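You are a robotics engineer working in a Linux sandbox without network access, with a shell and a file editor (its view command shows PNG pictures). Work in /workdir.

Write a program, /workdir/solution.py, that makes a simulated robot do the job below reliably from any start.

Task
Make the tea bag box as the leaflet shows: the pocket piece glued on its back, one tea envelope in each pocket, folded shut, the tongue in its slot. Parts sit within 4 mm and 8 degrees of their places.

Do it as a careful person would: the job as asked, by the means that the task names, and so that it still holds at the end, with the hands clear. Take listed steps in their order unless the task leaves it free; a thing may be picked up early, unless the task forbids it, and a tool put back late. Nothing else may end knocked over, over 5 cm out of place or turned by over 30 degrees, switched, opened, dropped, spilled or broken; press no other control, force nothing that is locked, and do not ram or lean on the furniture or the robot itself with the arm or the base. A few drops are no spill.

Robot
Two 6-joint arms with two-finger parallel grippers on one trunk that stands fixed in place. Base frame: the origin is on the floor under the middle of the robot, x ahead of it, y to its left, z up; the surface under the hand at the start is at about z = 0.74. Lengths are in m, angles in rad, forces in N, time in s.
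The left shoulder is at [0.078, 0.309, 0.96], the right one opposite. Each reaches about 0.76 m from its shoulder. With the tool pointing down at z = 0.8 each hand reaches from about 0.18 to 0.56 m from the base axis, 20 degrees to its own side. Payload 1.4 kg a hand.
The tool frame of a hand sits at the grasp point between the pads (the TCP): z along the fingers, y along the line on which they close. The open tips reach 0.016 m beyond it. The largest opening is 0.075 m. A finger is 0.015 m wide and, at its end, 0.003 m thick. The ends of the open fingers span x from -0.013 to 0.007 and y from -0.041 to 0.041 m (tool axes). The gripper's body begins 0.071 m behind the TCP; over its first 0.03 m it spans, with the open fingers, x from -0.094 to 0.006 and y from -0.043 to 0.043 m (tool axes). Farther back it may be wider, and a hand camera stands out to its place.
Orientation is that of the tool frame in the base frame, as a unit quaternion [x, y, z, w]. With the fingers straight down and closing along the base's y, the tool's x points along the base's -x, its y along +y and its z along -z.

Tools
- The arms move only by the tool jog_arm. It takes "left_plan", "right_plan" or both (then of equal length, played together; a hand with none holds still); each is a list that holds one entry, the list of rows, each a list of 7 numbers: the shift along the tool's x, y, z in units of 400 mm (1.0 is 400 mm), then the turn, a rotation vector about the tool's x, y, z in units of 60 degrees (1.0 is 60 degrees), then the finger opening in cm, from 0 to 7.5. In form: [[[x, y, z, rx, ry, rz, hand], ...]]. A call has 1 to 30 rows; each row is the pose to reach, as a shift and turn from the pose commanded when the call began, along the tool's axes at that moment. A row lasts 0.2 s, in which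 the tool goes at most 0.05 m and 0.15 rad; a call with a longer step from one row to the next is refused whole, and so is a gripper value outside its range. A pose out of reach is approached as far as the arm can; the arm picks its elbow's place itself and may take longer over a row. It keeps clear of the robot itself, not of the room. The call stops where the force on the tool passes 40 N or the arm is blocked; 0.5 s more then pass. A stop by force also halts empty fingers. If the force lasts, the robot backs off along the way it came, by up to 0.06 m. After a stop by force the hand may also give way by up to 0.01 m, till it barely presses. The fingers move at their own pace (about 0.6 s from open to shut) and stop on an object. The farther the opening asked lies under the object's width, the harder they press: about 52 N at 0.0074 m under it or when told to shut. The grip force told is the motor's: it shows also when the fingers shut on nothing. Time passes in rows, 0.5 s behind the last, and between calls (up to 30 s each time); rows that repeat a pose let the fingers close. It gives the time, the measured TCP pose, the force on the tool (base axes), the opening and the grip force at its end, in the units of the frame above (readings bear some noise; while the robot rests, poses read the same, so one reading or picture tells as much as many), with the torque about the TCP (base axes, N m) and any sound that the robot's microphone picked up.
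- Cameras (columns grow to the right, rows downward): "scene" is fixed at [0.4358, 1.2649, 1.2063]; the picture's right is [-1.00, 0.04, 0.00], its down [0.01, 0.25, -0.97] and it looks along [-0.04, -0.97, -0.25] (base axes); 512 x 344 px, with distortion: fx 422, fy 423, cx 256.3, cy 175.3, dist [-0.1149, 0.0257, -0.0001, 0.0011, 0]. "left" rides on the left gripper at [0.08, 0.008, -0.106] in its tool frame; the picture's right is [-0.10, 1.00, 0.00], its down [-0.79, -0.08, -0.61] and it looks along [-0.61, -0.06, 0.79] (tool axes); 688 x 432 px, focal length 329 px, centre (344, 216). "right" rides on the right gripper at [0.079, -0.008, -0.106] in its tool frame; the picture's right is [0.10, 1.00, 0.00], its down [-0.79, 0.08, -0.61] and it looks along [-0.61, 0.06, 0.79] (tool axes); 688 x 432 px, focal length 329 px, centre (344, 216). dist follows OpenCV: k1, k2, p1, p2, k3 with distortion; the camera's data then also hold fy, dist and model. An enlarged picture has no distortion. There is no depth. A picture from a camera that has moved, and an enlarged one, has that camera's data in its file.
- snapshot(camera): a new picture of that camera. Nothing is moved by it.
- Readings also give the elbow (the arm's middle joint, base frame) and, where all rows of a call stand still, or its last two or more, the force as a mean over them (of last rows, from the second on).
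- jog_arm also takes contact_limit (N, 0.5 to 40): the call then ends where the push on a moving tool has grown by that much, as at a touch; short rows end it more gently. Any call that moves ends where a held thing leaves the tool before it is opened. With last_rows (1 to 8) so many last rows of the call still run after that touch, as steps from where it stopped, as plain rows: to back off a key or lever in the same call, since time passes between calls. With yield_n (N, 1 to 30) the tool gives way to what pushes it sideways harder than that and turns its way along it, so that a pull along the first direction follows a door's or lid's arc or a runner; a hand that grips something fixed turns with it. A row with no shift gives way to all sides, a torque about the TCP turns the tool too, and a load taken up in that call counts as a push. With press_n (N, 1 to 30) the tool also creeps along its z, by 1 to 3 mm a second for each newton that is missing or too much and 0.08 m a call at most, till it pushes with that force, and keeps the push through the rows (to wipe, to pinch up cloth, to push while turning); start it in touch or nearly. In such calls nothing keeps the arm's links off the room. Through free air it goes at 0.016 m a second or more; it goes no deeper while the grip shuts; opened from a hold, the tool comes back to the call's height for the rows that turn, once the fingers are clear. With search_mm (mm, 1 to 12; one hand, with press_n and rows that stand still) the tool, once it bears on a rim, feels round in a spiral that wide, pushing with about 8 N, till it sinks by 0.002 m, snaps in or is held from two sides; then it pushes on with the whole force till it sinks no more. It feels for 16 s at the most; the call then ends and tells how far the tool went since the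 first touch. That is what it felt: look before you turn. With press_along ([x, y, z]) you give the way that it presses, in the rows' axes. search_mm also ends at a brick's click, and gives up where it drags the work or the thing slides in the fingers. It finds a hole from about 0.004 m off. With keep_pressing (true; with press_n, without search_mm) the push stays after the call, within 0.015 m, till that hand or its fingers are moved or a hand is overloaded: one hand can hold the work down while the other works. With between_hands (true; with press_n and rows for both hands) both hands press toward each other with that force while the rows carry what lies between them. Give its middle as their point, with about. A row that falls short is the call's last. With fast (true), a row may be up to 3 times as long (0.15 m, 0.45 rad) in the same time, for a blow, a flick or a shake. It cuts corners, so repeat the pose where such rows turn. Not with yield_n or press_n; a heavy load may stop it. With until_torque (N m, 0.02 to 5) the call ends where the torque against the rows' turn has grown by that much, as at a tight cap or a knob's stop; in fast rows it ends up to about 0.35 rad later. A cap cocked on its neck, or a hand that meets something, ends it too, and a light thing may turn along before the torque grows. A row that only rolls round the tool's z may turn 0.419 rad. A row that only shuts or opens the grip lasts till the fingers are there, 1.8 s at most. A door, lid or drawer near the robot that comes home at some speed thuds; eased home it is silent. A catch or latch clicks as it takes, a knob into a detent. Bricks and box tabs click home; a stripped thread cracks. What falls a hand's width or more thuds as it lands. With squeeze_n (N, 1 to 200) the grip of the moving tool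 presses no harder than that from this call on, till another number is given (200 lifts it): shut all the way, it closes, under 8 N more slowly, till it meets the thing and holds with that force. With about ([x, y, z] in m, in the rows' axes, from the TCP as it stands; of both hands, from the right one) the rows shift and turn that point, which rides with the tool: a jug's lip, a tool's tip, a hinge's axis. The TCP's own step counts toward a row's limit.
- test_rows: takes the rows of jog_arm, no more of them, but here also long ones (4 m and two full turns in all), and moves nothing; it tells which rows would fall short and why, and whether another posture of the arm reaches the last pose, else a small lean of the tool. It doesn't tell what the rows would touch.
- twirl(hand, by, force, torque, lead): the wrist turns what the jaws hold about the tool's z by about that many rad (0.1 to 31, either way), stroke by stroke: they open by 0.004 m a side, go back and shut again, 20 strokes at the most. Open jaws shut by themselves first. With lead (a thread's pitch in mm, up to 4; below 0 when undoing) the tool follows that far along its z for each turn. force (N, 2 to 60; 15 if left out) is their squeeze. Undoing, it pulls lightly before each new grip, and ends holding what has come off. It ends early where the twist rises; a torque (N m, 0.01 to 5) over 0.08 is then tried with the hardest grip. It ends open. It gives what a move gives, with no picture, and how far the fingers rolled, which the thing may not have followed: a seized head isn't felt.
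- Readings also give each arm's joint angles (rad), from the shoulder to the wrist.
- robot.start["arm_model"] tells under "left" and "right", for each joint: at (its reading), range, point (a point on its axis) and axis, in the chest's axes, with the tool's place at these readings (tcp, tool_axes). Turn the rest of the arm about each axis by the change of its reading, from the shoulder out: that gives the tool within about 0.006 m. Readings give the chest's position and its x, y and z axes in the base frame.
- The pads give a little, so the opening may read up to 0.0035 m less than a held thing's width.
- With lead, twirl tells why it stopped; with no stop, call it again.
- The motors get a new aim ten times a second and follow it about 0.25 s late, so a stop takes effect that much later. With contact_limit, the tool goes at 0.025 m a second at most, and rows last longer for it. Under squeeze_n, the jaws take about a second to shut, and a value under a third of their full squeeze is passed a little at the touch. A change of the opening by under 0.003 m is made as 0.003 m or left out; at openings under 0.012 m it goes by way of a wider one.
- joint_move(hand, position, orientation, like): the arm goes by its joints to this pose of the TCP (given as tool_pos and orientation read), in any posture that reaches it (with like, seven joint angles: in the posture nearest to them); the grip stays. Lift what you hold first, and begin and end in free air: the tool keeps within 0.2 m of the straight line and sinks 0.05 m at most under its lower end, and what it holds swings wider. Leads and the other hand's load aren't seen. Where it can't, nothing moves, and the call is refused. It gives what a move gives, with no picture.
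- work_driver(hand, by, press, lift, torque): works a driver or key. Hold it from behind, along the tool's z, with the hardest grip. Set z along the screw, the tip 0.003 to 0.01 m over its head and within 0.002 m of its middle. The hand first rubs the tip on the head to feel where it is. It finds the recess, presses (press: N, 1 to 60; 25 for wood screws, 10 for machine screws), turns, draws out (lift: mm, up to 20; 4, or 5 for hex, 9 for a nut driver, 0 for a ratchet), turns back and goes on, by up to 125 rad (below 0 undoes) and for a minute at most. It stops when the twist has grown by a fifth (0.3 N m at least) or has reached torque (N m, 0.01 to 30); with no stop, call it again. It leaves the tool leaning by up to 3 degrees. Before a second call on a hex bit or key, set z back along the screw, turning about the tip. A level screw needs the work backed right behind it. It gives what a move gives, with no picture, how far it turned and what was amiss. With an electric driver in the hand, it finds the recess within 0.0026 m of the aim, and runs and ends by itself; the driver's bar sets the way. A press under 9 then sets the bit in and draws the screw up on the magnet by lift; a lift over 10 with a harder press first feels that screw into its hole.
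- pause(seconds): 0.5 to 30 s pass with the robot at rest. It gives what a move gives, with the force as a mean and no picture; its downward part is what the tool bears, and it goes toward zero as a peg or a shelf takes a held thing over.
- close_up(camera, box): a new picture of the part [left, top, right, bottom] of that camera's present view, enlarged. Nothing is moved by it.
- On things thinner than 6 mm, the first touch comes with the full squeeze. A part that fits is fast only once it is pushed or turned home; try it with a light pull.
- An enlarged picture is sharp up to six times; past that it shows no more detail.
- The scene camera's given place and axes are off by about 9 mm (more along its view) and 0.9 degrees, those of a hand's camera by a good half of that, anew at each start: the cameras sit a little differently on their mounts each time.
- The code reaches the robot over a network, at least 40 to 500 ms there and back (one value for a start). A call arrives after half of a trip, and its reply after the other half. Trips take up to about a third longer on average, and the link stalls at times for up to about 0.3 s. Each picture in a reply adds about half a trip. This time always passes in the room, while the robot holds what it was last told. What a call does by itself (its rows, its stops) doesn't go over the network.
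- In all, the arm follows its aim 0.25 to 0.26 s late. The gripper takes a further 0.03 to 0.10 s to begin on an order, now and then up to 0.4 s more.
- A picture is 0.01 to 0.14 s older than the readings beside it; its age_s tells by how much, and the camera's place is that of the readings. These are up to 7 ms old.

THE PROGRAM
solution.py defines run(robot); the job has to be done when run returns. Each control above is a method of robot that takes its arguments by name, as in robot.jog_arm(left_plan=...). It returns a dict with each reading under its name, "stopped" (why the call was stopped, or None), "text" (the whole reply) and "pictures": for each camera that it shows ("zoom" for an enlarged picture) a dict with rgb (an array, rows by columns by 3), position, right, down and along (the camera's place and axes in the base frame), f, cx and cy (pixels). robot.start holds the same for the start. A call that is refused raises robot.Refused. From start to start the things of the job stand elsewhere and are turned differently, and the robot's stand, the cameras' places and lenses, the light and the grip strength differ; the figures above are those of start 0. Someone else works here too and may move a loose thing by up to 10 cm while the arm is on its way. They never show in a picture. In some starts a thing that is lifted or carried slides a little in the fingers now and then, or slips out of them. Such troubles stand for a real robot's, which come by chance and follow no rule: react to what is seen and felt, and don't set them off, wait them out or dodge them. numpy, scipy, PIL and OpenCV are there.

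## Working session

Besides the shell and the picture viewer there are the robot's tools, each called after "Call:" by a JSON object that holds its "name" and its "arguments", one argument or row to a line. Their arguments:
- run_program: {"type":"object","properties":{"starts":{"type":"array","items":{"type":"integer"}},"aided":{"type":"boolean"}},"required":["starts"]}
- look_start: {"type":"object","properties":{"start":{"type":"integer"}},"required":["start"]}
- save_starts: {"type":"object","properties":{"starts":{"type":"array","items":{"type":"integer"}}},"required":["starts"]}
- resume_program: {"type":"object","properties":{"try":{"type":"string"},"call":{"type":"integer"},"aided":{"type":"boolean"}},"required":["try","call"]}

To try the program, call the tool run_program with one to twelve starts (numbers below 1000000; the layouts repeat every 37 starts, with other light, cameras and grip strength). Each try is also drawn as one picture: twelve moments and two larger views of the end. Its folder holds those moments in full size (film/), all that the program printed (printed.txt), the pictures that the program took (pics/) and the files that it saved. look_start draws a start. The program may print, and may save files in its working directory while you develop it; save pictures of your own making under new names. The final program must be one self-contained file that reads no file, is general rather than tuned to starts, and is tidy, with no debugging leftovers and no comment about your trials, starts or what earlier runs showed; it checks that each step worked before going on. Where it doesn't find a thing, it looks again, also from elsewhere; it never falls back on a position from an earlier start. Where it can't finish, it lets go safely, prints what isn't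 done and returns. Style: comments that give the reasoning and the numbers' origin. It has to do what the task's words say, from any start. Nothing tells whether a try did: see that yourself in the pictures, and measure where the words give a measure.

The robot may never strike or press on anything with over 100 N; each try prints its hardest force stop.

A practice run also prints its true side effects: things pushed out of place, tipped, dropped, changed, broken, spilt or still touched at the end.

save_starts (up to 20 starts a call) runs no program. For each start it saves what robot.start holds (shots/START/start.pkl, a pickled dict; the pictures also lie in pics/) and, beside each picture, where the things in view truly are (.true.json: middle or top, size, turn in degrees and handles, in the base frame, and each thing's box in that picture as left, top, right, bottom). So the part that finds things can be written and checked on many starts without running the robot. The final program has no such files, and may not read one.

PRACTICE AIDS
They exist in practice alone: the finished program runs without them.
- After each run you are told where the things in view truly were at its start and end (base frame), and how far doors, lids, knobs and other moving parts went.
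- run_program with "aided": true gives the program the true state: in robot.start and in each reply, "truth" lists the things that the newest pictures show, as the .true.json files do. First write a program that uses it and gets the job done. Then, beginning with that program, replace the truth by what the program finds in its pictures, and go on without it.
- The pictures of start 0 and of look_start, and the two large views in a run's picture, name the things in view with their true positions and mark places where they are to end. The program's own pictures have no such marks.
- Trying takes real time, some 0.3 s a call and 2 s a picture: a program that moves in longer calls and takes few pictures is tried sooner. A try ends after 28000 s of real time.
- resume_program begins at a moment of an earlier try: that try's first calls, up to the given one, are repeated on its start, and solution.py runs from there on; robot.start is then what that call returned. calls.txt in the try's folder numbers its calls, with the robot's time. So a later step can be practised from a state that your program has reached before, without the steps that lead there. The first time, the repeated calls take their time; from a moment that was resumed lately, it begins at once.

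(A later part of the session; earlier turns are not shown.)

```bash
cd /workdir && cat src/f_survey.py src/e_room.py
```

```text
# ------------------------------------------------------------------------------------------------
# Finding the things, and calibrating the arms on the flat blank.
# ------------------------------------------------------------------------------------------------
UPRIGHT = about(Y, 90)          # x down, and z (the inside, or the label) level
BOARD_TOP = TABLE + 0.008
# How each thing can stand or lie: its shape and its pose, apart from its place and heading.
STANCES = {
    "box": [(BLANK, Pose(Z * (TABLE + CARD * MM)))],
    "piece": [(PIECE, Pose(Z * (BOARD_TOP + 0.0445), UPRIGHT)), (PIECE, Pose(Z * TABLE))],
    "bottle": [(HOLSTERED, Pose(Z * (BOARD_TOP + 0.012)))],
    "hole": [(HOLE, Pose(Z * (BOARD_TOP + 0.012)))],
    **{colour: [(RACKED, Pose(Z * (BOARD_TOP + 0.034), UPRIGHT)), (ENVELOPE, Pose(Z * (TABLE + 0.0025)))]
       for colour in ORDER}}
COLOURS = {"box": "card", "piece": "card", "bottle": "pale", "hole": "dark", **{colour: colour for colour in ORDER}}


BLANK_ENDS = [np.array([(u, v, 0) for v in range(-30, 31, 10)]) * MM for u in (-116, FRONT_END)]
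BLANK_MARKS = np.array([(u, v, 0) for u in (-116, 25, FRONT_END) for v in (-40, 40)]) * MM


def facing(point, R, distance):
    """The pose with these axes at which the hand's camera has the point at some distance, in the
    upper middle of its picture (22 degrees off the fingers' line), where the fingers hide nothing."""
    return Pose(point - R @ (vec(80, 0, -106) + distance * np.array([-0.375, 0, 0.927])), R)


class Bench:
    """The two arms, the room, and where each thing was last seen."""

    def __init__(self, robot):
        self.robot = robot
        self.arms = {hand: Arm(robot, hand) for hand in ("left", "right")}
        self.left, self.right = self.arms["left"], self.arms["right"]
        self.room = Room(self.arms)
        self.where = {}
        self.angles = FLAT.copy()       # the creases' angles, degrees
        self.glued = False

    def stance(self, name, pose):
        """The shape that a thing shows in a pose, and the pose set exactly upright or flat."""
        shape, stance = max(STANCES[name], key=lambda entry: entry[1].R[2] @ pose.R[2])
        return shape, Pose((*pose.p[:2], stance.p[2]), about(Z, heading(pose.R[:, 1]) - 90) @ stance.R)

    def model(self, name, pose):
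        """The shape that a thing shows in a pose, and its points."""
        if name == "box":
            shape = BOX if self.glued else BLANK
            return shape, shape.folded(self.angles)
        shape = self.stance(name, pose)[0]
        return shape, shape.points

    def put(self, name, pose):
        """Note where a thing is; None if it is in a hand or has become part of the box."""
        if name in ORDER and pose is not None and pose.R[0, 2] > 0.5:
            pose = pose @ Pose(R=about(X, 180))         # in the rack, the labels face the robot
        self.where[name] = pose
        self.room.blocks.pop(name, None)
        if pose is not None:
            self.room.blocks[name] = block(pose, self.model(name, pose)[1])

    def look(self, arm):
        view, other = arm.look(), self.room.other(arm)
        corners = np.array([(x, y, z) for x in (-1, 1) for y in (-1, 1) for z in (-1, 1)]) * 0.85
        for ball in other.bulk():
            view.hide(ball[:3] + corners * ball[3])
        return view

    def enlarge(self, view, points, camera=None):
        """A close-up of some points of a view, at most six times enlarged."""
        size, pixels = np.array(view.hidden.shape[::-1]), view.pixels(points, camera)
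        half = size / 2 * np.clip(np.max((np.ptp(pixels, axis=0) + 16) / size), 1 / 6, 1)
        middle = np.clip((pixels.min(0) + pixels.max(0)) / 2, half, size - half)
        reply = self.robot.close_up(camera=view.arm.hand, box=[int(n) for n in np.r_[middle - half, middle + half]])
        return View(view.arm, reply["pictures"]["zoom"], view)

    def park(self, arm):
        """Up and to the arm's own side, with the fingers down."""
        self.room.travel(arm, Pose((0.27, np.sign(arm.chain.base[1]) * 0.33, 0.98), pointing(0, 10)))

    def plausible(self, name, p):
        """Whether a thing can be at p. At first the glue board is on the blank's left and the rack on
        its right; later nothing is behind the leaflet's foot, whose drawings would pass for parts."""
        if "far side" in self.room.blocks:
            return 0.15 < p[0] < self.room.blocks["far side"][0].p[0] - self.room.blocks["far side"][1][0] - 0.04 and abs(p[1]) < 0.6
        if name == "box" or "box" not in self.where:
            return name == "box" and 0.2 < p[0] < 0.65 and abs(p[1]) < 0.28
        dx, dy = (p - self.where["box"].p)[:2]
        if name == "bottle":
            return "piece" in self.where and 0.06 < np.linalg.norm((p - self.where["piece"].p)[:2]) < 0.25 and -0.1 < dx < 0.2 and 0.14 < dy < 0.42
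        return abs(dx) < 0.2 and 0.13 < (dy if name == "piece" else -dy) < 0.42

    def spot(self, view, name, stances=None):
        """(score, pose) of the best match for a thing anywhere in a picture; the score is 0 if none."""
        colour, best = COLOURS[name], (0.0, None)
        mask = view.mask(colour)
        if name == "box" or name in ORDER:             # white labels and the flap's white lining
            mask |= view.mask("white") & cv2.dilate(mask, np.ones((15, 15), np.uint8))
        for _, stance in stances or STANCES[name]:
            shape, points = self.model(name, stance)
            turns = [0] if name in ("bottle", "hole") else range(0, 180 if name in ORDER else 360, 10)
            tried = []
            for overlap, pose in search(view, shape, points, mask, [stance], turns, lambda p: self.plausible(name, p)):
                if overlap < 0.4 or len(tried) == 4:
                    break
                if any(np.linalg.norm(pose.minus(p) * (20, 20, 20, 1, 1, 1)) < 0.6 for p in tried):
                    continue
                tried.append(pose)
                pose, share = locate([view], shape, colour, pose, ROUGHLY_ON_TABLE, points=points)
                if name != "box" or self.right_way_round(view, pose):
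                    score = share * min(1, overlap / 0.7) * min(1, 0.2 + view.shown(pose @ points))
                    best = max(best, (score, pose), key=lambda entry: entry[0])
        return best

    def right_way_round(self, view, pose):
        """The blank's two ends look much alike in outline, but the flap's inside is mostly white."""
        lining = np.array([(u, v, 0) for u in range(-110, -90, 2) for v in range(-30, 31, 2)]) * MM
        lining = pose @ panel_frames(self.angles)[FLAP + 1] @ lining
        white = sample(view.mask("white"), view.pixels(lining), 0).mean()
        return white > 0.2 * max(view.shown(lining), 0.4) or (self.glued and view.shown(lining) < 0.4)

    def survey_poses(self, arm):
        """Views of the whole table from high up, the likeliest first."""
        side = np.sign(arm.chain.base[1])
        return [Pose((x, side * y, z), pointing(side * yaw, pitch)) for x, y, z, yaw, pitch in (
            (0.28, 0.17, 0.98, 0, 0), (0.34, 0.27, 1.0, 0, 10), (0.25, 0.26, 1.0, -40, -5),
            (0.36, 0.15, 1.0, 35, 5), (0.4, 0.2, 1.02, -20, 20))]

    def find(self, names, arms, untouched=False):
        """Look over the table until each of the named things has been seen well."""
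        best = {name: (0.0, None) for name in names}
        for k in range(5):
            for arm in arms:
                if all(score > 0.7 for score, _ in best.values()):
                    break
                try:
                    self.room.travel(arm, self.survey_poses(arm)[k])
                except Trouble:
                    continue
                view = self.look(arm)
                for name in names:
                    if best[name][0] > 0.85:
                        continue
                    best[name] = max(best[name], self.spot(view, name, STANCES[name][:1] if untouched else None), key=lambda entry: entry[0])
                    note("  spot", arm.hand, name, *best[name])  # DEV
                    if best[name][0] > 0.45:
                        self.put(name, best[name][1])
        for name, (score, _) in best.items():
            if score <= 0.45:
                raise Trouble(f"the {name} is not to be seen")

    def sight(self, view, name):
        """Bring a thing's pose up to date from a picture; returns how far it was from where it was thought."""
        before = self.where[name]
        shape, points = self.model(name, before)
        pose, share = locate([view], shape, COLOURS[name], self.stance(name, before)[1], points=points)
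        if np.linalg.norm(pose.p - before.p) < 0.008 and share > 0.5:
            # It has not been moved, so what this picture leaves open is to stay as it was.
            pose, share = max((pose, share - 0.1), locate([view], shape, COLOURS[name], self.stance(name, before)[1], UNMOVED, points=points),
                              key=lambda entry: entry[1])
        elif share < 0.7:
            score, found = self.spot(view, name)
            if score > max(share, 0.5):
                shape, points = self.model(name, found)
                pose, share = locate([view], shape, COLOURS[name], self.stance(name, found)[1], points=points)
        note("  sight", name, share, pose, pose.minus(before)[:3] / MM)  # DEV
        if share < 0.5:
            raise Trouble(f"the {name} is not where it was")
        self.put(name, pose)
        return np.linalg.norm(self.where[name] @ points - before @ points, axis=1).mean()

    def close_look(self, arm, name):
        """A picture of a thing from close by."""
        points = self.where[name] @ self.model(name, self.where[name])[1]
        middle, beside = (points.min(0) + points.max(0)) / 2, self.room.other(arm).bulk()
        ahead = heading(middle - arm.chain.base)
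        poses = [facing(middle, pointing(ahead + yaw, pitch), distance)
                 for distance in (0.24, 0.28) for yaw in (0, -30, 30, -60, 60) for pitch in (10, 25, 40)]
        self.room.travel(arm, first_good(poses, lambda p: self.room.ease(arm, [p], beside=beside) / 1.5, f"look at the {name}"))
        return self.look(arm)

    def survey(self):
        """Raise the hands, find the blank, calibrate on it, and then find everything else."""
        for arm in self.arms.values():
            arm.opening = 7.5
            arm.go(arm.pose.shifted(Z * np.clip(0.95 - arm.pose.p[2], 0.001, 0.15)))
        self.find(["box"], [self.left, self.right])
        # Until they have been seen, the things on the boards are given all the space they can be in.
        x, y, _ = self.where["box"].p
        self.room.blocks.update({"left side": block(Pose(), [(0.2, y + 0.11, 0.7), (1.0, 0.8, 0.87)]),
                                 "right side": block(Pose(), [(0.2, y - 0.11, 0.7), (1.0, -0.8, 0.82)]),
                                 "middle": block(Pose(), [(0.2, -0.8, 0.7), (1.0, 0.8, 0.76)]),
                                 "leaflet": block(Pose((x + 0.17, y, TABLE), about(Y, 25)), [(0, -0.4, 0), (0.3, 0.4, 0.3)])})
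        self.calibrate()
        self.find(["piece"], [self.left], True)
        # The bottle is pale and hard to pick out from afar: it is looked at where it should be, behind the piece.
        self.put("bottle", Pose((*(self.where["piece"] @ vec(0, 0, -124.6))[:2], BOARD_TOP + 0.012)))
        self.sight(self.close_look(self.left, "bottle"), "bottle")
        self.find(ORDER, [self.right], True)
        del self.room.blocks["right side"], self.room.blocks["middle"]
        self.note_boards()

    def note_boards(self):
        """The boards (300 x 120 mm) lie under their things. The leaflet's stand (420 mm wide, leaning
        back) and the tea things are behind and beside them; all of that space is left alone."""
        where, blocks = self.where, self.room.blocks
        bottle, far, near = where["bottle"].p, where["green"].p, where["yellow"].p
        glue = Pose((*bottle[:2], TABLE), about(Z, heading(bottle - where["piece"] @ vec(0, 0, 18))))
        rack = Pose((*(far + near)[:2] / 2, TABLE), about(Z, heading(far - near)))
        blocks["holder"] = block(glue, [vec(-22, -22, 0), vec(22, 22, 50)])
        glue = glue @ Pose(vec(-85, 0, 0))
        blocks["glue board"], blocks["rack"] = block(glue, BOARD.points), block(rack, BOARD.points)
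        for u in (-90, 0, 90):
            blocks[f"bars {u}"] = block(rack, [vec(u - 10, -36, 0), vec(u + 10, 36, 26)])
        x, y = (glue.p + rack.p)[:2] / 2
        blocks["leaflet"] = block(Pose((x + 0.17, y - 0.07, TABLE), about(Y, 25)), [(0, -0.25, 0), (0.3, 0.25, 0.3)])
        blocks["far side"] = block(Pose(), [(x + 0.23, -0.7, 0.7), (1.0, 0.8, 0.9)])
        blocks["left side"] = block(Pose(), [(0.2, glue.p[1] + 0.13, 0.7), (1.0, 0.8, 0.80)])

    def views_of_blank(self, arm, count):
        """[(view, the pixels of the blank's marks)], in postures that differ as much as they can. Both ends of
        the blank have to show, and the first view leaves the widest margin round it."""
        other, view, found, taken = self.room.other(arm), self.look(arm), [], []
        for k in range(count + 4):
            if k < 2:
                blank, margin = self.where["box"], 18 if k else 45
                corners = blank @ (np.array([(u, v, 0) for u in (-124 - margin, 173 + margin)
                                             for v in (-40 - margin, 0, 40 + margin)]) * MM)
                poses = [facing(blank @ vec(u, v, 0), pointing(yaw, pitch, roll), distance) for u, v, yaw, pitch, roll, distance
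                         in np.random.default_rng(0).uniform((-50, -40, -150, -45, -50, 0.19), (100, 40, 150, 50, 50, 0.35), (2500, 6))]
                # From behind x = 0.18 the plate under the arms would be in the way.
                poses = [p for p in poses if (p @ arm.mount()).p[0] > 0.18 and arm.room(p) > 0.15]
                shown = np.array([view.shown(corners, p @ arm.mount()) for p in poses])
                poses = [(s, p) for s, p in zip(shown, poses)
                         if s > 0.6 and self.room.ease(arm, [p], beside=other.bulk()) > 1.5]
                if not poses:
                    raise Trouble(f"the {arm.hand} hand has no room to look at the blank")
                shown, joints = np.array([s for s, _ in poses]), np.array([arm.joints_for(p) for _, p in poses])
            if taken:
                apart = np.linalg.norm((joints[:, None] - taken) * (2, 1.5, 1.5, 1, 1, 0.5), axis=2).min(1)
                choice = np.argmax(apart * shown ** 3)
            else:
                choice = np.argmax(shown - 0.2 * np.array([p.R[2, 2] for _, p in poses]))
            taken.append(joints[choice])
            self.room.travel(arm, poses[choice][1])
            view = self.look(arm)
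            score, pose = self.spot(view, "box")
            if score > 0.5:
                pose, share = locate([view], BLANK, "card", pose, (0.02, 0.02, 0.02, 0.05, 0.05, 0.1))
                if k == 0:
                    self.put("box", self.stance("box", pose)[1])
                if share > 0.8 and min(view.shown(pose @ end) for end in BLANK_ENDS) > 0.4:
                    found.append((view, view.pixels(pose @ BLANK_MARKS)))
            note("  view", arm.hand, len(poses), shown[choice], score, pose, len(found))  # DEV
            if len(found) == count:
                break
        if len(found) < count - 3:
            raise Trouble("the blank is not where it was seen")
        return found

    def fit_errors(self, seen):
        """Fit both arms' errors and the blank's place to the blank's corners in many pictures, and to
        the fingertips, which show how the cameras sit on the hands."""
        blank, n = self.where["box"], len(ERROR_SPREAD)
        part = {self.left: slice(0, n), self.right: slice(n, 2 * n)}
        tips = [(views[0], fingertips(views)) for views in ([view for view, _ in seen if view.arm is arm] for arm in part)]
        spread = np.r_[ERROR_SPREAD, ERROR_SPREAD, 0.03, 0.03, 0.1]

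        def blank_at(x):
            return Pose((*(blank.p[:2] + x[-3:-1]), TABLE + CARD * MM), about(Z, blank.yaw + np.degrees(x[-1])))

        def misses(x):
            """In units of their scatter: 1 px for the corners, since the joints have play."""
            result = [view.pixels(blank_at(x) @ BLANK_MARKS, view.arm.camera(view.q, x[part[view.arm]])) - pixels
                      for view, pixels in seen]
            for view, pixels in tips:
                a, b = view.pixels([apex(-1, view.opening), apex(1, view.opening)], view.arm.mount(x[part[view.arm]])) - pixels
                result.append(np.r_[(a + b) / 0.3, (a - b) / 0.5])
            return result

        x = np.zeros(len(spread))
        for loss in ("linear", "soft_l1"):
            x = spread * least_squares(lambda s: np.concatenate([m.ravel() for m in misses(s * spread)] + [s]),
                                       x / spread, loss=loss, f_scale=2, max_nfev=6).x
        scatter = [np.sqrt(np.mean(m ** 2)) for m in misses(x)[:len(seen)]]
        note("calibrated", blank_at(x), np.percentile(scatter, (50, 80, 100)), *misses(x)[len(seen):])  # DEV
        if np.percentile(scatter, 85) > 3:
            raise Trouble("the pictures of the blank do not agree")
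        for arm in part:
            arm.error = x[part[arm]]
            arm.goal = arm.tool(arm.command - arm.trim)
            note("  ", arm.hand, np.degrees(arm.error[:6]), arm.error[6:11] / MM, arm.error[11:14] / MM, np.degrees(arm.error[14:17]), arm.error[17:] / MM)  # DEV
        self.put("box", blank_at(x))

    def calibrate(self):
        seen = []
        for arm in (self.right, self.left):
            self.park(self.room.other(arm))
            seen += self.views_of_blank(arm, 12)
        self.fit_errors(seen)


# ------------------------------------------------------------------------------------------------
# The room. The robot does not keep clear of it by itself, so each thing is kept as a block.
# ------------------------------------------------------------------------------------------------
def block(pose, points):
    """The block round some points of a frame: (pose of its middle, half sizes)."""
    low, high = np.min(points, 0), np.max(points, 0)
    return pose @ Pose((low + high) / 2), (high - low) / 2


def first_good(options, ease, what):
    """The first option with an ease of 1, or else the best."""
    best = (0.15, None)
    for option in options:
        best = max(best, (ease(option), option), key=lambda entry: entry[0])
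        if best[0] >= 1:
            break
    note("  ease", what, best[0])  # DEV
    if best[1] is None:
        raise Trouble(f"no room to {what}")
    return best[1]


class Room:
    def __init__(self, arms):
        self.arms = arms
        # The plate that the arms stand on, as the cameras show it.
        self.blocks = {"plate": block(Pose(), [(-0.3, -0.45, 0.7), (0.16, 0.45, 0.87)])}

    def gap(self, balls, without=(), beside=None):
        """The least distance from these balls to the table, the blocks and another set of balls."""
        gaps = [] if "table" in without else [balls[:, 2] - TABLE - balls[:, 3]]
        for name, (pose, half) in self.blocks.items():
            if name not in without:
                out = np.abs(pose.inv() @ balls[:, :3]) - half
                gaps.append(np.linalg.norm(np.maximum(out, 0), axis=1) + np.minimum(out.max(1), 0) - balls[:, 3])
        if beside is not None:
            apart = np.linalg.norm(balls[:, None, :3] - beside[:, :3], axis=2) - beside[:, 3]
            gaps.append(apart.min(1) - balls[:, 3])
        return np.min(gaps)

    def other(self, arm):
        return self.arms["left" if arm.hand == "right" else "right"]

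    def ease(self, arm, poses, near=(), opening=None, beside=None):
        """How comfortably the arm takes all these poses: 1 stands for 0.1 rad left in every joint
        and 15 mm round the hand, and below 0 a pose is out of reach or touches something. The
        fingers and their load may come close to the things named in near."""
        least = np.inf
        for pose in poses:
            least = min(least, arm.room(pose) / 0.1)
            if least <= 0:
                return least
        for pose in poses:
            body, fingers = arm.balls(arm.joints_for(pose), opening)
            least = min(least, self.gap(body, (), beside) / 0.015, self.gap(fingers, near, beside) / 0.015)
            if least <= 0:
                break
        return least

    def travel(self, arm, pose, step=0.035):
        """Take the arm by its joints to a pose; it rises at either end as far as it must to keep clear."""
        other = self.other(arm)
        beside, ends = other.bulk(), (arm.joints_for(arm.goal), arm.joints_for(pose))
        opening = max(arm.width, arm.opening / 100)

        def gap(q):
            return self.gap(np.concatenate(arm.balls(q, opening)), beside=beside)

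        def raised(q, height):
            """Straight up, and as far back toward the arm's base as its reach asks for."""
            at = arm.tool(q)
            for back in (0, 0.03, 0.06, 0.1, 0.15, 0.2):
                above = at.shifted(Z * height + unit((arm.chain.base - at.p) * (1, 1, 0)) * back)
                if arm.room(above) > 0.02:
                    return [arm.joints_for(above)]
            return [np.clip(q - np.array([0, 3, 0, 0, 0, 0]) * height, *arm.chain.limits.T)]

        wanted, best = min(0.02, gap(ends[0]) - 0.002, gap(ends[1]) - 0.002), (-np.inf, None)
        heights = (0, 0.03, 0.07, 0.12, 0.18)
        for up, down in sorted(((a, b) for a in heights for b in heights), key=sum):
            way = [ends[0], *(raised(ends[0], up) if up else []), *(raised(ends[1], down) if down else []), ends[1]]
            path = [a + (b - a) * s for a, b in zip(way, way[1:])
                    for s in np.linspace(0, 1, int(np.abs(b - a).max() / 0.06) + 3)]
            # Away from the ends a full 20 mm is asked for, since things may not be quite where they seem.
            tips = np.array([arm.chain.forward(q).p for q in path])
            away = np.minimum(*(np.linalg.norm(tips - tips[k], axis=1) for k in (0, -1)))
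            spare = min(gap(q) - min(0.02, wanted + max(0, d - 0.02) / 4) for q, d in zip(path, away))
            best = max(best, (spare, way), key=lambda entry: entry[0])
            if spare >= 0:
                break
        if best[0] < -0.012:
            raise Trouble(f"no clear way for the {arm.hand} hand")
        arm.trim = np.zeros(6)
        if not arm.through(best[1][1:], step):
            raise Trouble(f"the {arm.hand} hand was stopped on its way")
        arm.goal = pose
```

```bash
cd /workdir && cat src/a_geom.py src/b_shapes.py src/c_eyes.py; cat devkit.py
```

```text
import copy
import time

import cv2
import numpy as np
from scipy.ndimage import gaussian_filter1d, map_coordinates
from scipy.optimize import least_squares
from scipy.spatial.transform import Rotation

MM = 0.001
X, Y, Z = np.eye(3)


def vec(*mm):
    """A vector in metres from millimetres."""
    return np.array(mm, float) * MM


def unit(v):
    return np.asarray(v, float) / np.linalg.norm(v)


def turn(v):
    """The rotation matrix of a rotation vector (Rodrigues)."""
    return cv2.Rodrigues(np.asarray(v, float))[0]


def about(axis, degrees):
    return turn(unit(axis) * np.radians(degrees))


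def rotvec(R):
    return Rotation.from_matrix(R).as_rotvec()


def wrap(degrees):
    return (degrees + 180.0) % 360.0 - 180.0


def heading(v):
    return np.degrees(np.arctan2(v[1], v[0]))


class Pose:
    """A rigid placement. pose @ pose chains them, pose @ points maps points."""

    def __init__(self, p=(0, 0, 0), R=None):
        self.p = np.array(p, float)
        self.R = np.eye(3) if R is None else np.array(R, float)

    def __matmul__(self, other):
        if isinstance(other, Pose):
            return Pose(self.R @ other.p + self.p, self.R @ other.R)
        return np.asarray(other) @ self.R.T + self.p

    def inv(self):
        return Pose(-self.R.T @ self.p, self.R.T)

    def shifted(self, d):
        return Pose(self.p + d, self.R)

    def nudged(self, x):
        """Shifted by x[:3] and turned by x[3:] about its own origin, both in the outer axes."""
        return Pose(self.p + x[:3], turn(x[3:6]) @ self.R)

    def minus(self, other):
        return np.r_[self.p - other.p, rotvec(self.R @ other.R.T)]

    @property
    def yaw(self):
        return heading(self.R[:, 0])

    def __repr__(self):
        return f"({np.round(self.p / MM, 1)} mm, {np.round(np.degrees(rotvec(self.R)), 1)} deg)"


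def pointing(yaw, pitch=0.0, roll=0.0):
    """Tool axes: fingers down and the camera behind them for one who faces along yaw; pitch
    swings the fingertips forward, roll swings them to the left."""
    return about(Z, yaw) @ about(Y, -pitch) @ about(X, roll) @ np.diag([-1.0, 1.0, -1.0])


class Chain:
    """An arm's kinematics, from robot.start["arm_model"]. The third of its seven joints is fixed."""
    MOVING = [0, 1, 3, 4, 5, 6]

    def __init__(self, start, hand):
        model = start["arm_model"][hand]
        chest = Pose(start["chest position"], np.array(start["chest axes"]).T)
        self.at = np.array(model["at"])[self.MOVING]
        self.limits = np.array(model["range"])[self.MOVING]
        self.points = chest @ np.array(model["point"])[self.MOVING]
        self.axes = np.array([unit(chest.R @ model["axis"][j]) for j in self.MOVING])
        u, _, vt = np.linalg.svd(np.array(model["tool_axes"]).T)
        self.tool = chest @ Pose(model["tcp"], u @ vt)
        # With the elbow and the wrist's yaw at a right angle and all else at zero, the upper arm
        # stands up and the hand points ahead: the link lengths for the inverse are read off there.
        tool, points, axes = self.forward([0, 0, np.pi / 2, 0, np.pi / 2, 0], True)
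        self.base = points[0]
        self.signs = np.sign([axes[0, 2], axes[4, 2], axes[5, 0]])
        wrist = np.array([points[4, 0], self.base[1], points[3, 2]])
        self.wrist_in_tool = tool.inv() @ wrist
        self.shoulder = np.array([points[1, 0] - self.base[0], points[1, 2]])
        self.upper = points[2, 2] - points[1, 2]
        fore = points[3] - points[2]
        self.fore, self.fore_bend = np.hypot(fore[0], fore[2]), np.arctan2(fore[2], fore[0])
        self.hand = wrist[0] - points[3, 0]

    def forward(self, q, with_joints=False):
        link, points, axes = Pose(), [], []
        for point, axis, angle in zip(self.points, self.axes, np.asarray(q) - self.at):
            points.append(link @ point)
            axes.append(link.R @ axis)
            R = turn(axis * angle)
            link = link @ Pose(point - R @ point, R)
        tool = link @ self.tool
        return (tool, np.array(points), np.array(axes)) if with_joints else tool

    def inverse(self, pose):
        """Joint angles (elbow up) and the least room that is left to a joint's limit or to the
        stretched arm, in rad; below zero the pose is out of reach."""
        wrist = pose @ self.wrist_in_tool - self.base
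        swing = np.arctan2(wrist[1], wrist[0])
        R = turn(Z * -swing) @ pose.R
        dip, yaw = np.arctan2(-R[2, 2], R[0, 2]), np.arcsin(np.clip(R[1, 2], -1, 1))
        rest = (turn(Y * dip) @ turn(Z * yaw)).T @ R
        roll = np.arctan2(rest[2, 1], rest[1, 1])
        ahead = np.hypot(wrist[0], wrist[1]) - self.hand * np.cos(dip) - self.shoulder[0]
        up = wrist[2] + self.base[2] + self.hand * np.sin(dip) - self.shoulder[1]
        cos = (ahead ** 2 + up ** 2 - self.upper ** 2 - self.fore ** 2) / (2 * self.upper * self.fore)
        bend = np.arccos(np.clip(cos, -1, 1))
        lean = np.arctan2(ahead, up) - np.arctan2(self.fore * np.sin(bend), self.upper + self.fore * np.cos(bend))
        elbow = bend + self.fore_bend
        q = np.array([swing * self.signs[0], lean, elbow, dip + np.pi / 2 - lean - elbow,
                      np.pi / 2 + yaw * self.signs[1], roll * self.signs[2]])
        stretch = bend - 0.25 if cos < 1 else -0.25 - (cos - 1) * 3
        return q, min(np.min(q - self.limits[:, 0]), np.min(self.limits[:, 1] - q), stretch)


# ------------------------------------------------------------------------------------------------
# The things of the job. All sizes are in mm, measured on the parts with the hand cameras.
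#
# The box's frame lies on the inside of the back panel, in its middle: u (x) runs along the blank
# toward the front panel, v (y) across it, w (z) up. The pocket piece has the same frame when it is
# in its place. An envelope's frame is in its middle, with x toward the edge that goes in first.
# ------------------------------------------------------------------------------------------------
TABLE = 0.74
CARD = 1.5
LEDGES = ((-7.5, 0.8), (-7.5, 10.1), (-1.5, 19.0))    # u where each pocket's floor begins, w of it
MOUTHS = (-7.5, -1.5, 4.7)                            # u where each pocket's roof begins
ROOFS = (9.7, 18.6, 27.4)                             # and its w
ORDER = ("green", "yellow", "purple")                 # the leaflet's steps 3 to 5, lowest pocket first


class Shape:
    """A thing as a set of flat faces; points are in metres."""

    def __init__(self, faces):
        self.points = np.concatenate(faces) * MM
        self.faces = np.split(np.arange(len(self.points)), np.cumsum([len(f) for f in faces])[:-1])
        self.edges = np.concatenate([np.c_[f, np.roll(f, -1)] for f in self.faces])


def prism(outline, low, high):
    """The faces of a plane outline drawn up from one height to another."""
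    a, b = (np.c_[outline, np.full(len(outline), h)] for h in (low, high))
    return [a, b] + [np.array([a[i - 1], a[i], b[i], b[i - 1]]) for i in range(len(a))]


def oblong(u0, u1, v):
    return np.array([(u0, -v), (u1, -v), (u1, v), (u0, v)], float)


def piece_faces():
    """A plate, two pleated side walls, the end wall and three dividers with stepped mouths."""
    faces = prism(oblong(-44.5, 44.5, 39), 0, 1.2)
    pleats = [(34.5 if i % 2 else 31.5, 1.2 + 4.3 * i) for i in range(9)]
    for side in (1, -1):
        for (v0, w0), (v1, w1) in zip(pleats, pleats[1:]):
            faces.append([(-29.4, side * v0, w0), (44, side * v0, w0), (44, side * v1, w1), (-29.4, side * v1, w1)])
    faces.append([(44.3, -33, 0.8), (44.3, 33, 0.8), (44.3, 33, 35.6), (44.3, -33, 35.6)])
    return faces + [np.c_[oblong(u, 44, 32), np.full(4, w)] for u, w in zip(MOUTHS, ROOFS)]


def round_faces(profile, sides=20):
    """A turned body from its (radius, height) profile."""
    ring = np.array([(np.cos(a), np.sin(a)) for a in np.arange(sides) * 2 * np.pi / sides])
    rings = [np.c_[ring * r, np.full(sides, h)] for r, h in profile]
    return [rings[0], rings[-1]] + [np.array([a[i - 1], a[i], b[i], b[i - 1]])
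                                    for a, b in zip(rings, rings[1:]) for i in range(sides)]


# The blank's creases: u of each and the way (+u or -u) in which its wing runs on.
BOTTOM, FRONT, TOP, FLAP, TONGUE = range(5)
CREASES = ((46, 1), (84, 1), (-46, -1), (-86, -1), (-116, -1))
FRONT_END, TONGUE_END, SLOT = 173, -125, 145.5
FLAT, SHUT = np.zeros(5), np.full(5, 90.0)
PANELS = (oblong(-46, 46, 40), oblong(46, 84, 40), oblong(84, FRONT_END, 40), oblong(-86, -46, 40),
          np.array([(-86, -40), (-86, 40), (-110, 40), (-116, 34), (-116, -34), (-110, -40)], float),
          np.array([(-116, -13.5), (-116, 13.5), (-122, 13.5), (-125, 10.5), (-125, -10.5), (-122, -13.5)]))


def panel_frames(angles):
    """For the back and the panel behind each crease: where a point of the flat blank goes to."""
    frames = [Pose()]
    for k, ((u, way), angle) in enumerate(zip(CREASES, angles)):
        axis, R = vec(u, 0, -CARD / 2), about(Y, -way * angle)
        frames.append(frames[0 if k in (BOTTOM, TOP) else -1] @ Pose(axis - R @ axis, R))
    return frames


class Box(Shape):
    """The blank, with or without the pocket piece; folded() gives its points at some angles."""

    def __init__(self, with_piece):
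        parts = [prism(panel, -CARD, 0) for panel in PANELS]
        if with_piece:
            parts[0] += piece_faces()
        super().__init__(sum(parts, []))
        self.panel = np.concatenate([np.full(sum(map(len, part)), k) for k, part in enumerate(parts)])

    def folded(self, angles):
        points = self.points.copy()
        for k, frame in enumerate(panel_frames(angles)):
            points[self.panel == k] = frame @ self.points[self.panel == k]
        return points


BLANK, BOX = Box(False), Box(True)
PIECE, PLATE = Shape(piece_faces()), Shape(piece_faces()[:6])
# An envelope is 68 x 56 x 5 with rounded edges: two slabs stand for the rounding.
ENVELOPE = Shape(prism(oblong(-34, 34, 28), -1, 1) + prism(oblong(-33, 33, 27), -2.5, 2.5))
RACKED = Shape(prism(oblong(-34, 16, 28), -1, 1) + prism(oblong(-33, 16, 27), -2.5, 2.5))   # above the rack's bars
# The shut front's marks, from the slot's middle: the slot and the white oval that is printed beyond it.
SLIT = Shape([np.c_[oblong(-2, 2, 15.5), np.zeros(4)]])
OVAL = Shape([[(36.6 + 21.2 * np.cos(a), 24.2 * np.sin(a), 0) for a in np.radians(range(0, 360, 10))]])
# The flap's white print, from the middle of the tongue's crease.
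PRINT = Shape([[(-27, -37, 0), (-7, -37, 0), (-3, -33, 0), (-3, 33, 0), (-7, 37, 0), (-27, 37, 0)]])
BOARD = Shape(prism(oblong(-150, 150, 60), 0, 8))
# The bottle's frame is at its nozzle; the holder hides all under 30 mm.
HOLSTERED = Shape(round_faces([(15, 32), (15, 102), (13, 106), (9, 108)]))
BOTTLE = Shape(round_faces([(13, 30.5), (14.9, 32.5), (14.9, 102), (13, 106), (9, 108)]))
NOZZLE = Shape(round_faces([(0.8, 0), (3, 21.8), (8, 21.9), (8, 25)]))
BAND = Shape(round_faces([(14.9, 83.1), (14.9, 94)])[9:17])         # the green band's side toward -x
HOLE = Shape(round_faces([(9.3, 29.9), (9.3, 30)]))                 # the holder's, in the same frame


def finger_points(side, opening):
    """Corners of a finger in the tool's frame: a plate that thickens and widens away from its tip."""
    return np.array([(x, side * (opening / MM / 2 + y), z) for x, z, thick in
                     ((7, 16, 3), (-13, 16, 3), (7, -24, 13), (7, -56, 24), (-94, -56, 24))
                     for y in (0, thick)]) * MM


HAND_BODY = np.array([(x, y, z) for x in (-94, 7) for y in (-50, 50) for z in (-63, -101)]) * MM
TIP = vec(-3, 0, 16)            # the middle of the fingers' ends,
TOE, HEEL = vec(7, 0, 16), vec(-13, 0, 16)      # their corner on the camera's side, and the other
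# The corner of each fingertip that the hand's camera sees topmost, from the finger's inner face.
APEX = vec(5.0, 1.7, 16.0)


# ------------------------------------------------------------------------------------------------
# Seeing. Each thing is told from the table by a ratio of colours, which shadows and exposure leave
# alone, and is located by fitting its model's outline to the edges of that ratio.
# ------------------------------------------------------------------------------------------------
# A colour is log(R/G), log(B/G) and -log(G), less the table's. In the first two, card lies near
# (0.14, 0.23) and up to (0.6, 0.1) in its own shade, the envelopes near (-0.6, -0.1), (0, -0.6) and
# (0.1, 0.7), and white near (-0.3, 0.3). For each tint: weights that give 1 about halfway from the
# table, and bounds on the first two.
TINTS = {"card": ((3.7, 3.7, 0), (-0.03, -1), (2, 0.45)), "green": ((-3, 0, 0), (-2, -0.45), (0, 0.15)),
         "yellow": ((0, -3.3, 0), (-0.3, -2), (0.2, 0)), "purple": ((0, 2.4, 0), (-0.08, 0.47), (0.45, 2)),
         "white": ((-2.7, 2.7, 0), (-2, 0.1), (-0.1, 1)), "pale": ((-1.2, 5.5, 0), (-2, 0.1), (0, 1)),
         "dark": ((0, 0, 1.1), (-2, -2), (2, 2))}


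class View:
    """A hand camera's picture with the joint readings and the finger opening that go with it. An enlarged
    picture takes the table's colour from the whole one."""

    def __init__(self, arm, picture, whole=None):
        self.arm, self.q, self.opening = arm, arm.q, arm.width
        self.rgb = np.asarray(picture["rgb"])
        # Pixel centres are whole numbers here; the camera's data count from the picture's corner.
        self.f, self.centre = picture["f"], np.array([picture["cx"], picture["cy"]]) - 0.5
        self.hidden, self.zoom = np.zeros(self.rgb.shape[:2], np.uint8), self.f / whole.f if whole else 1
        for part in (finger_points(1, self.opening), finger_points(-1, self.opening), HAND_BODY):
            self.hide(part, arm.mount(), 2)
        smooth = cv2.GaussianBlur(self.rgb.astype(np.float32), (0, 0), 0.7) + 8
        logs = np.log(np.dstack([smooth[..., ::2], np.ones_like(self.hidden)]) / smooth[..., 1:2])
        # The table is what lies near (0.28, -0.34).
        wood = logs[(np.abs(logs[..., :2] - (0.32, -0.36)) < (0.12, 0.15)).all(2) & (self.hidden == 0)]
        self.wood = whole.wood if whole else np.median(wood, 0) if len(wood) > 5000 else np.float32((0.28, -0.34, -4.8))
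        self.colours = logs - self.wood
        # The same differences without the logarithm: where two colours blur, these mix evenly.
        self.linear = (np.exp(self.colours) - 1) * smooth[..., 1:2]
        self.colours *= 1 + np.clip(smooth[..., 1:2] - 125, 0, 60) / 100        # bright parts are paler

    @property
    def camera(self):
        return self.arm.camera(self.q)

    def hide(self, points, camera=None, margin=0):
        """Leave out what lies behind the convex body with these corners, and a margin (px) round it."""
        camera = camera or self.camera
        points = points[(camera.inv() @ points)[:, 2] > 0.005]
        if len(points) > 2:
            corners = np.clip(self.pixels(points, camera), -20000, 20000).astype(np.int32)
            cv2.fillConvexPoly(self.hidden, cv2.convexHull(corners), 1)
< truncated lines 309-393 >
... rooted:
            raise Trouble("the fingertips are not to be made out")
        rows, columns = np.nonzero(labels == max(rooted, key=lambda k: stats[k, cv2.CC_STAT_AREA]))
        top, middle = rows.min(), columns[rows < rows.min() + 6].mean()
        tips.append((np.array([x0 + middle, y0 + top - 0.5]) + 0.5) / 4 - 0.5)
    return np.array(tips)


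def apex(side, opening):
    return APEX * (1, side, 1) + Y * side * opening / 2


def along(points, ends, share):
    return points[ends[:, 0]] * (1 - share[:, None]) + points[ends[:, 1]] * share[:, None]


def sample(image, pixels, outside):
    """The image at the nearest pixels."""
    x, y = np.round(pixels).astype(int).T
    inside = (x >= 0) & (y >= 0) & (x < image.shape[1]) & (y < image.shape[0])
    values = np.where(inside, image[np.clip(y, 0, image.shape[0] - 1), np.clip(x, 0, image.shape[1] - 1)], outside)
    return np.ascontiguousarray(values.T.astype(image.dtype))


def fit(sights, spread, reaches, extra=None, x=None):
    """Fit parameters x (zero at first, with these standard deviations) to outlines in pictures.
    sights lists (view, shape, colour, place), where place(x) gives the shape's points and the
    camera. Edges are sought within each reach (px) in turn. extra(x) may add more residuals.
    Returns x and, for each sight, the share of its outline that has an edge within 1.5 px."""
    spread = np.asarray(spread, float)
    x = np.zeros(len(spread)) if x is None else x
    for reach in reaches:
        matches, totals = [], []
        for view, shape, colour, place in sights:
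            ends, share, pixels, normals = view.outline(shape, *place(x))
            offset = view.edges(colour, pixels, normals, reach) if len(ends) else np.zeros(0)
            ok = np.isfinite(offset)
            matches.append((ends[ok], share[ok], pixels[ok] + normals[ok] * offset[ok, None], normals[ok]))
            totals.append(len(ends))

        def misses(x):
            result = []
            for (view, _, _, place), (ends, share, found, normals) in zip(sights, matches):
                points, camera = place(x)
                result.append(np.sum((view.pixels(along(points, ends, share), camera) - found) * normals, 1))
            return result

        def residuals(x):
            return np.concatenate(misses(x) + [x / spread] + ([extra(x)] if extra else []))

        count, r = sum(len(m[0]) for m in matches), residuals(x)
        slopes = np.array([(residuals(x + step) - r) * 100 for step in np.diag(spread / 100)]).T
        # Least squares on the linear model, reweighted so that stray edges lose their say.
        change, weights = np.zeros(len(x)), np.ones(len(r))
        for scale in np.geomspace(reach, max(0.5, reach / 8), 6):
            weights[:count] = 1 / np.sqrt(1 + ((r + slopes @ change)[:count] / scale) ** 2) / max(1, reach / 4)
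            change = np.linalg.lstsq(slopes * weights[:, None], -r * weights, rcond=None)[0]
        x = x + change * spread
    return x, np.array([np.sum(np.abs(m) < 1.5) / max(total, 25) for m, total in zip(misses(x), totals)])


FINE, ROUGH = (5, 3, 2), (18, 12, 8, 5, 3, 2)
# What is left open for a thing on the table: the arm's own error in height and tilt is small.
ON_TABLE = (0.02, 0.02, 0.0008, 0.005, 0.005, 0.3)
UNMOVED = (0.002, 0.002, 0.0015, 0.005, 0.005, 0.03)
ROUGHLY_ON_TABLE = (0.03, 0.03, 0.004, 0.02, 0.02, 0.3)


def locate(views, shape, colour, pose, spread=ON_TABLE, reaches=ROUGH, points=None):
    """The pose of a rigid thing near the given one, and the share of its outline that fits."""
    points = shape.points if points is None else points
    sights = [(v, shape, colour, lambda x, camera=v.camera: (pose.nudged(x) @ points, camera)) for v in views]
    x, shares = fit(sights, spread, reaches)
    return pose.nudged(x), shares.max()


def locate_box(views, pose, angles, spread, slack, reaches=ROUGH):
    """The same for the box, with the angles of its creases, which may be off by about slack (degrees)."""
    sights = [(v, BOX, "card", lambda x, camera=v.camera: (pose.nudged(x) @ BOX.folded(angles + x[6:]), camera)) for v in views]
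    x, shares = fit(sights, np.r_[spread, slack * np.ones(5)], reaches)
    return pose.nudged(x), angles + x[6:], shares.max()


def locate_held(view, marks, held):
    """The same for a thing in the view's own hand, in the tool's frame; marks lists (shape, its points,
    colour). Between the pads it can slide along x and z and turn about y: such changes are tried."""
    camera, best = view.arm.mount(), (0.0, held)
    for dx, dz, dr in [(0, 0, 0), (0, 0.012, 0), (0.012, 0, 0), (-0.012, 0, 0), (0, 0, 0.3), (0, 0, -0.3), (0, 0, 0.6), (0, 0, -0.6)]:
        start = Pose(TIP + (dx, 0, dz), turn(Y * dr)) @ Pose(-TIP) @ held
        sights = [(view, shape, colour, lambda x, points=points: (Pose().nudged(x) @ start @ points, camera))
                  for shape, points, colour in marks]
        x, shares = fit(sights, (0.005, 0.001, 0.005, 0.01, 0.1, 0.01), ROUGH)
        pose, score = Pose().nudged(x) @ start, shares.mean()
        if marks[0][0] is ENVELOPE:         # its label's edge can pass for its own: its colour must not run on
            drawn = cv2.dilate(view.silhouette(ENVELOPE, pose @ ENVELOPE.points, camera), np.ones((5, 5), np.uint8)) > 0
            labels = cv2.connectedComponents(view.mask(marks[0][2]))[1]
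            blob = np.isin(labels, labels[drawn]) & (labels > 0)
            score -= 2 * np.sum(blob & ~drawn) / max(blob.sum(), 1)
        best = max(best, (score - 0.05 * (best[0] > 0), pose), key=lambda entry: entry[0])
        if best[0] > 0.75:
            break
    return best[1], best[0]


def unmoved(before, view, region):
    """Whether the fine shading inside a region matches best at the same height in both pictures."""
    logs = [np.log(v.rgb[..., 0].astype(np.float32) + 8) for v in (before, view)]
    a, b = (np.tanh(10 * (cv2.GaussianBlur(g, (0, 0), 1) - cv2.GaussianBlur(g, (0, 0), 3))) for g in logs)
    region = cv2.erode(region & (1 - view.hidden), np.ones((7, 7), np.uint8)) > 0
    match = [np.corrcoef(a[region], np.roll(b, k, 0)[region])[0, 1] for k in range(-8, 9)]
    note("  unmoved", np.argmax(match) - 8, max(match))  # DEV
    return abs(np.argmax(match) - 8) <= 1 and max(match) > 0.5


def search(view, shape, points, mask, stances, turns, allowed):
    """Candidates [(overlap, pose)], best first, for a thing that may be at any allowed place, in one
    of the stances (poses at the right height) and turned in any way. Each blob of the mask is
    compared with the model's silhouette, in a picture of a quarter the size."""
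    camera, scale = view.camera, 0.25
    mask, hidden = (cv2.resize(m.astype(np.float32), None, fx=scale, fy=scale, interpolation=cv2.INTER_AREA) > 0.3
                    for m in (mask, view.hidden))
    count, labels = cv2.connectedComponents(cv2.morphologyEx(mask.astype(np.uint8), cv2.MORPH_CLOSE, np.ones((3, 3), np.uint8)))
    middle, found = (points.min(0) + points.max(0)) / 2, []

    def centre_of(region, z):
        rows, columns = np.nonzero(region)
        return view.on_level((np.array([columns.mean(), rows.mean()]) + 0.5) / scale - 0.5, z)

    for k in range(1, count):
        blob = np.zeros(mask.shape, np.uint8)       # filled, since labels and glue make holes in it
        cv2.fillConvexPoly(blob, cv2.convexHull(cv2.findNonZero((labels == k).astype(np.uint8))), 1)
        blob = (blob > 0) & ~hidden
        for stance in stances if blob.sum() > 15 else []:
            z = (stance @ middle)[2]
            target = centre_of(blob, z)
            for angle in turns if allowed(target) else []:
                pose = Pose(R=about(Z, angle)) @ stance
                pose = pose.shifted(target - pose @ middle)
                for last in [False] * 4 + [True]:
                    drawn = (view.silhouette(shape, pose @ points, camera, scale) > 0) & ~hidden
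                    if not drawn.any():
                        break
                    if last:
                        found.append((np.sum(drawn & (mask | blob)) / np.sum(drawn | blob), pose))
                    else:
                        pose = pose.shifted(target - centre_of(drawn, z))
    return sorted(found, key=lambda entry: -entry[0])

# ---------------- DEV HARNESS ----------------
import pickle,base64,zlib,traceback,sys
np.set_printoptions(precision=2,suppress=True,linewidth=200)
_out=open('out.txt','w'); _R=[None]
def note(*a):
    r=_R[0]; print('#%d t%.0f'%(r.n,r.t),*[(' '.join(str(x).split()) if isinstance(x,np.ndarray) else round(float(x),4) if isinstance(x,(float,np.floating)) else x) for x in a],file=_out,flush=True)
class Log:
    def __init__(s,robot,n=0):
        s.r=robot; s.start=robot.start; s.Refused=robot.Refused; s.log=[]; s.n=n; s.t=robot.start.get('time',0); s.truth=robot.start.get('truth'); s.pics=0
    def __getattr__(s,name):
        def f(**kw):
            s.n+=1; r=getattr(s.r,name)(**kw); s.t=r.get('time',s.t)
            if r.get('truth'): s.truth=r['truth']
            ex=[l for l in r['text'].split('\n') if not l.startswith(('time','left','right','chest','taken','stops so far')) and 'times; it has' not in l or 'out of reach' in l]
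            if ex: note('   !!',ex)
            s.log.append((s.n,name,kw,{k:v for k,v in r.items() if k not in('pictures','text')})); return r
        return f
def things():
    T=_R[0].truth or []; return T['things'] if isinstance(T,dict) else T
def tr(*names):
    return ' '.join(t['name'].split()[-1]+'='+(str(t['now']) if 'now' in t else '%s/%s/%s'%(np.array(t['centre'])*1000,t.get('yaw'),t.get('tilt'))) for t in things() if any(t['name'].endswith(n) for n in names))
HING=('box','bottom','front','top','flap','tongue')
def enc(o):
    if isinstance(o,Pose): return ('POSE',o.p,o.R)
    if isinstance(o,dict): return {k:enc(v) for k,v in o.items()}
    if isinstance(o,(list,tuple)): return type(o)(enc(v) for v in o)
    return o
def dec(o):
    if isinstance(o,tuple) and len(o)==3 and isinstance(o[0],str) and o[0]=='POSE': return Pose(o[1],o[2])
    if isinstance(o,dict): return {k:dec(v) for k,v in o.items()}
    if isinstance(o,(list,tuple)): return type(o)(dec(v) for v in o)
    return o
def armstate(a): return enc({k:v for k,v in vars(a).items() if k not in('robot','chain')})
def ck(job,tag):
    st=dict(n=_R[0].n,t=_R[0].t,model=job.model_,arms={h:armstate(a) for h,a in job.arms.items()},blocks=enc(job.room.blocks),
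            job=enc({k:v for k,v in vars(job).items() if k not in('robot','arms','left','right','room','model_','pictured')}))
    pickle.dump(st,open(f'ck_{tag}.pkl','wb')); note('== checkpoint',tag)
def restore(cls,robot,st):
    job=cls.__new__(cls); job.robot=robot; job.arms={}; job.model_=st['model']
    for h in('left','right'):
        a=job.arms[h]=Arm.__new__(Arm); a.robot=robot; a.chain=Chain(st['model'],h); vars(a).update(dec(st['arms'][h]))
    job.left,job.right=job.arms['left'],job.arms['right']; job.room=Room(job.arms); job.room.blocks=dec(st['blocks']); vars(job).update(dec(st['job'])); job.pictured={}; return job
_views=[]
_vinit=View.__init__
def _vi(s,arm,picture,whole=None):
    _vinit(s,arm,picture,whole); _views.append(dict(n=_R[0].n,zoom=whole is not None,hand=arm.hand,arm=armstate(arm),pos=list(picture['position']),truth=_R[0].truth))
if 'OFFLINE' not in globals(): View.__init__=_vi
def scene(tag,p,w=70):
    robot=_R[0]; c=JOB[0].model_['scene']; d=np.array(p)-c['position']; z=d@c['along']; W,H=c['size']
    u=c['cx']+c['f']*(d@c['right'])/z; v=c['cy']+c['f']*(d@c['down'])/z; hh=w*H/W
    u=np.clip(u,w,W-w); v=np.clip(v,hh,H-hh)
    robot.close_up(camera='scene',box=[int(u-w),int(v-hh),int(u+w),int(v+hh)]); note(tag,tr(*HING))
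JOB=[None]
def run(robot):
    cls=globals().get('Job',Bench)
    if CHECKPOINT:
        st=pickle.loads(zlib.decompress(base64.b64decode(CHECKPOINT))); robot=_R[0]=Log(robot,st['n']); robot.t=st['t']; job=restore(cls,robot,st)
    else:
        robot=_R[0]=Log(robot); job=cls(robot); c=robot.start['pictures']['scene']
        job.model_={k:robot.start[k] for k in('arm_model','chest position','chest axes')}
        job.model_['scene']={**{k:v for k,v in c.items() if k!='rgb'},'size':c['rgb'].shape[1::-1]}
    JOB[0]=job
    try: main(job)
    except Exception: note('CRASH',traceback.format_exc())
    finally: note('end cpu',time.process_time()); pickle.dump({'model':job.model_,'log':robot.log,'views':_views},open('log.pkl','wb'))
def topview(job,arm=None):
    arm=arm or job.left; box=job.where['box']; c=box@vec(-82,0,0); ahead=heading(c-arm.chain.base)
    poses=[facing(c,pointing(ahead+y,p),d) for d in(.2,.23) for p in(-20,-10,0,10,20) for y in(0,20,-20,40,-40,60,-60,80,-80)]
    poses=sorted(poses,key=lambda p:np.linalg.norm((box.inv()@(p@arm.mount()).p-vec(-100,0,200))*(1,.6,.5)))
    job.room.travel(arm,first_good(poses,lambda p:job.room.ease(arm,[p]),'topview')); view=job.look(arm)
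    z=job.enlarge(view, box@(np.array([(u,v,0) for u in(-127,-40) for v in(-42,42)])*MM))
    b,s=locate([view],BOX,'card',box,(.003,.003,.003,.02,.02,.02)); z.hide(b@PIECE.points,None,3); b,s=locate([z],BLANK,'card',b,(.003,.003,.003,.02,.02,.02),(12,8,5,3,2)); o=[]
    for vs in (range(-35,-25),range(25,35)):
        us=np.arange(-48,-41,.05); px=z.pixels(b@(np.array([[(u,y,1.2) for u in us] for y in vs]).reshape(-1,3)*MM))
        g=gaussian_filter1d(map_coordinates(z.rgb[...,0].astype(float),[px[:,1],px[:,0]],order=1).reshape(len(vs),-1).mean(0),2,order=1); o+=[us[np.argmax(g)]+44.5,g.max()]
    note('PIECE OFFSET',round(s,2),'cam',b.inv()@view.camera.p/MM,'u',(o[0]+o[2])/2,'yaw',np.degrees((o[0]-o[2])/60),np.array(o[1::2]))
def edge(job,down=0):
    arm=job.left; view=job.look(arm); job.gauge_blank(view); b=job.where['box']; P=arm.pose@job.held['piece'][1]; o=[]
    h=1.2+(0 if down else (b.inv()@P@vec(-44.5,0,0))[2]/MM)
    z=job.enlarge(view,b@np.array([vec(-44.5,-39,h),vec(-44.5,39,h)]))
    for vs in (range(-35,-25),range(25,35)):
        us=np.arange(-48,-41,.05); px=z.pixels(b@(np.array([[(u,y,h) for u in us] for y in vs]).reshape(-1,3)*MM))
        g=gaussian_filter1d(map_coordinates(z.rgb[...,0].astype(float),[px[:,1],px[:,0]],order=1).reshape(len(vs),-1).mean(0),2,order=1); o+=[us[np.argmax(g)]+44.5,g.max()]
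    return np.array(o[::2])
def strip(job,down=0):
    arm=job.left; view=job.look(arm); job.gauge_blank(view); b=job.where['box']; P=arm.pose@job.held['piece'][1]; o=[]
    h=35.6+(0 if down else (b.inv()@P@vec(44.5,0,0))[2]/MM)
    z=job.enlarge(view,b@np.array([vec(44.5,-39,h),vec(44.5,39,h),vec(44.5,0,h-36)]))
    for vs in (range(-30,-20),range(20,30)):
        us=np.arange(38,51,.05); px=z.pixels(b@(np.array([[(u,y,h) for u in us] for y in vs]).reshape(-1,3)*MM))
        g=gaussian_filter1d(map_coordinates(z.rgb[...,0].astype(float),[px[:,1],px[:,0]],order=1).reshape(len(vs),-1).mean(0),2,order=1); o+=[us[np.argmin(g)]-44.5]
    return np.array(o)
```

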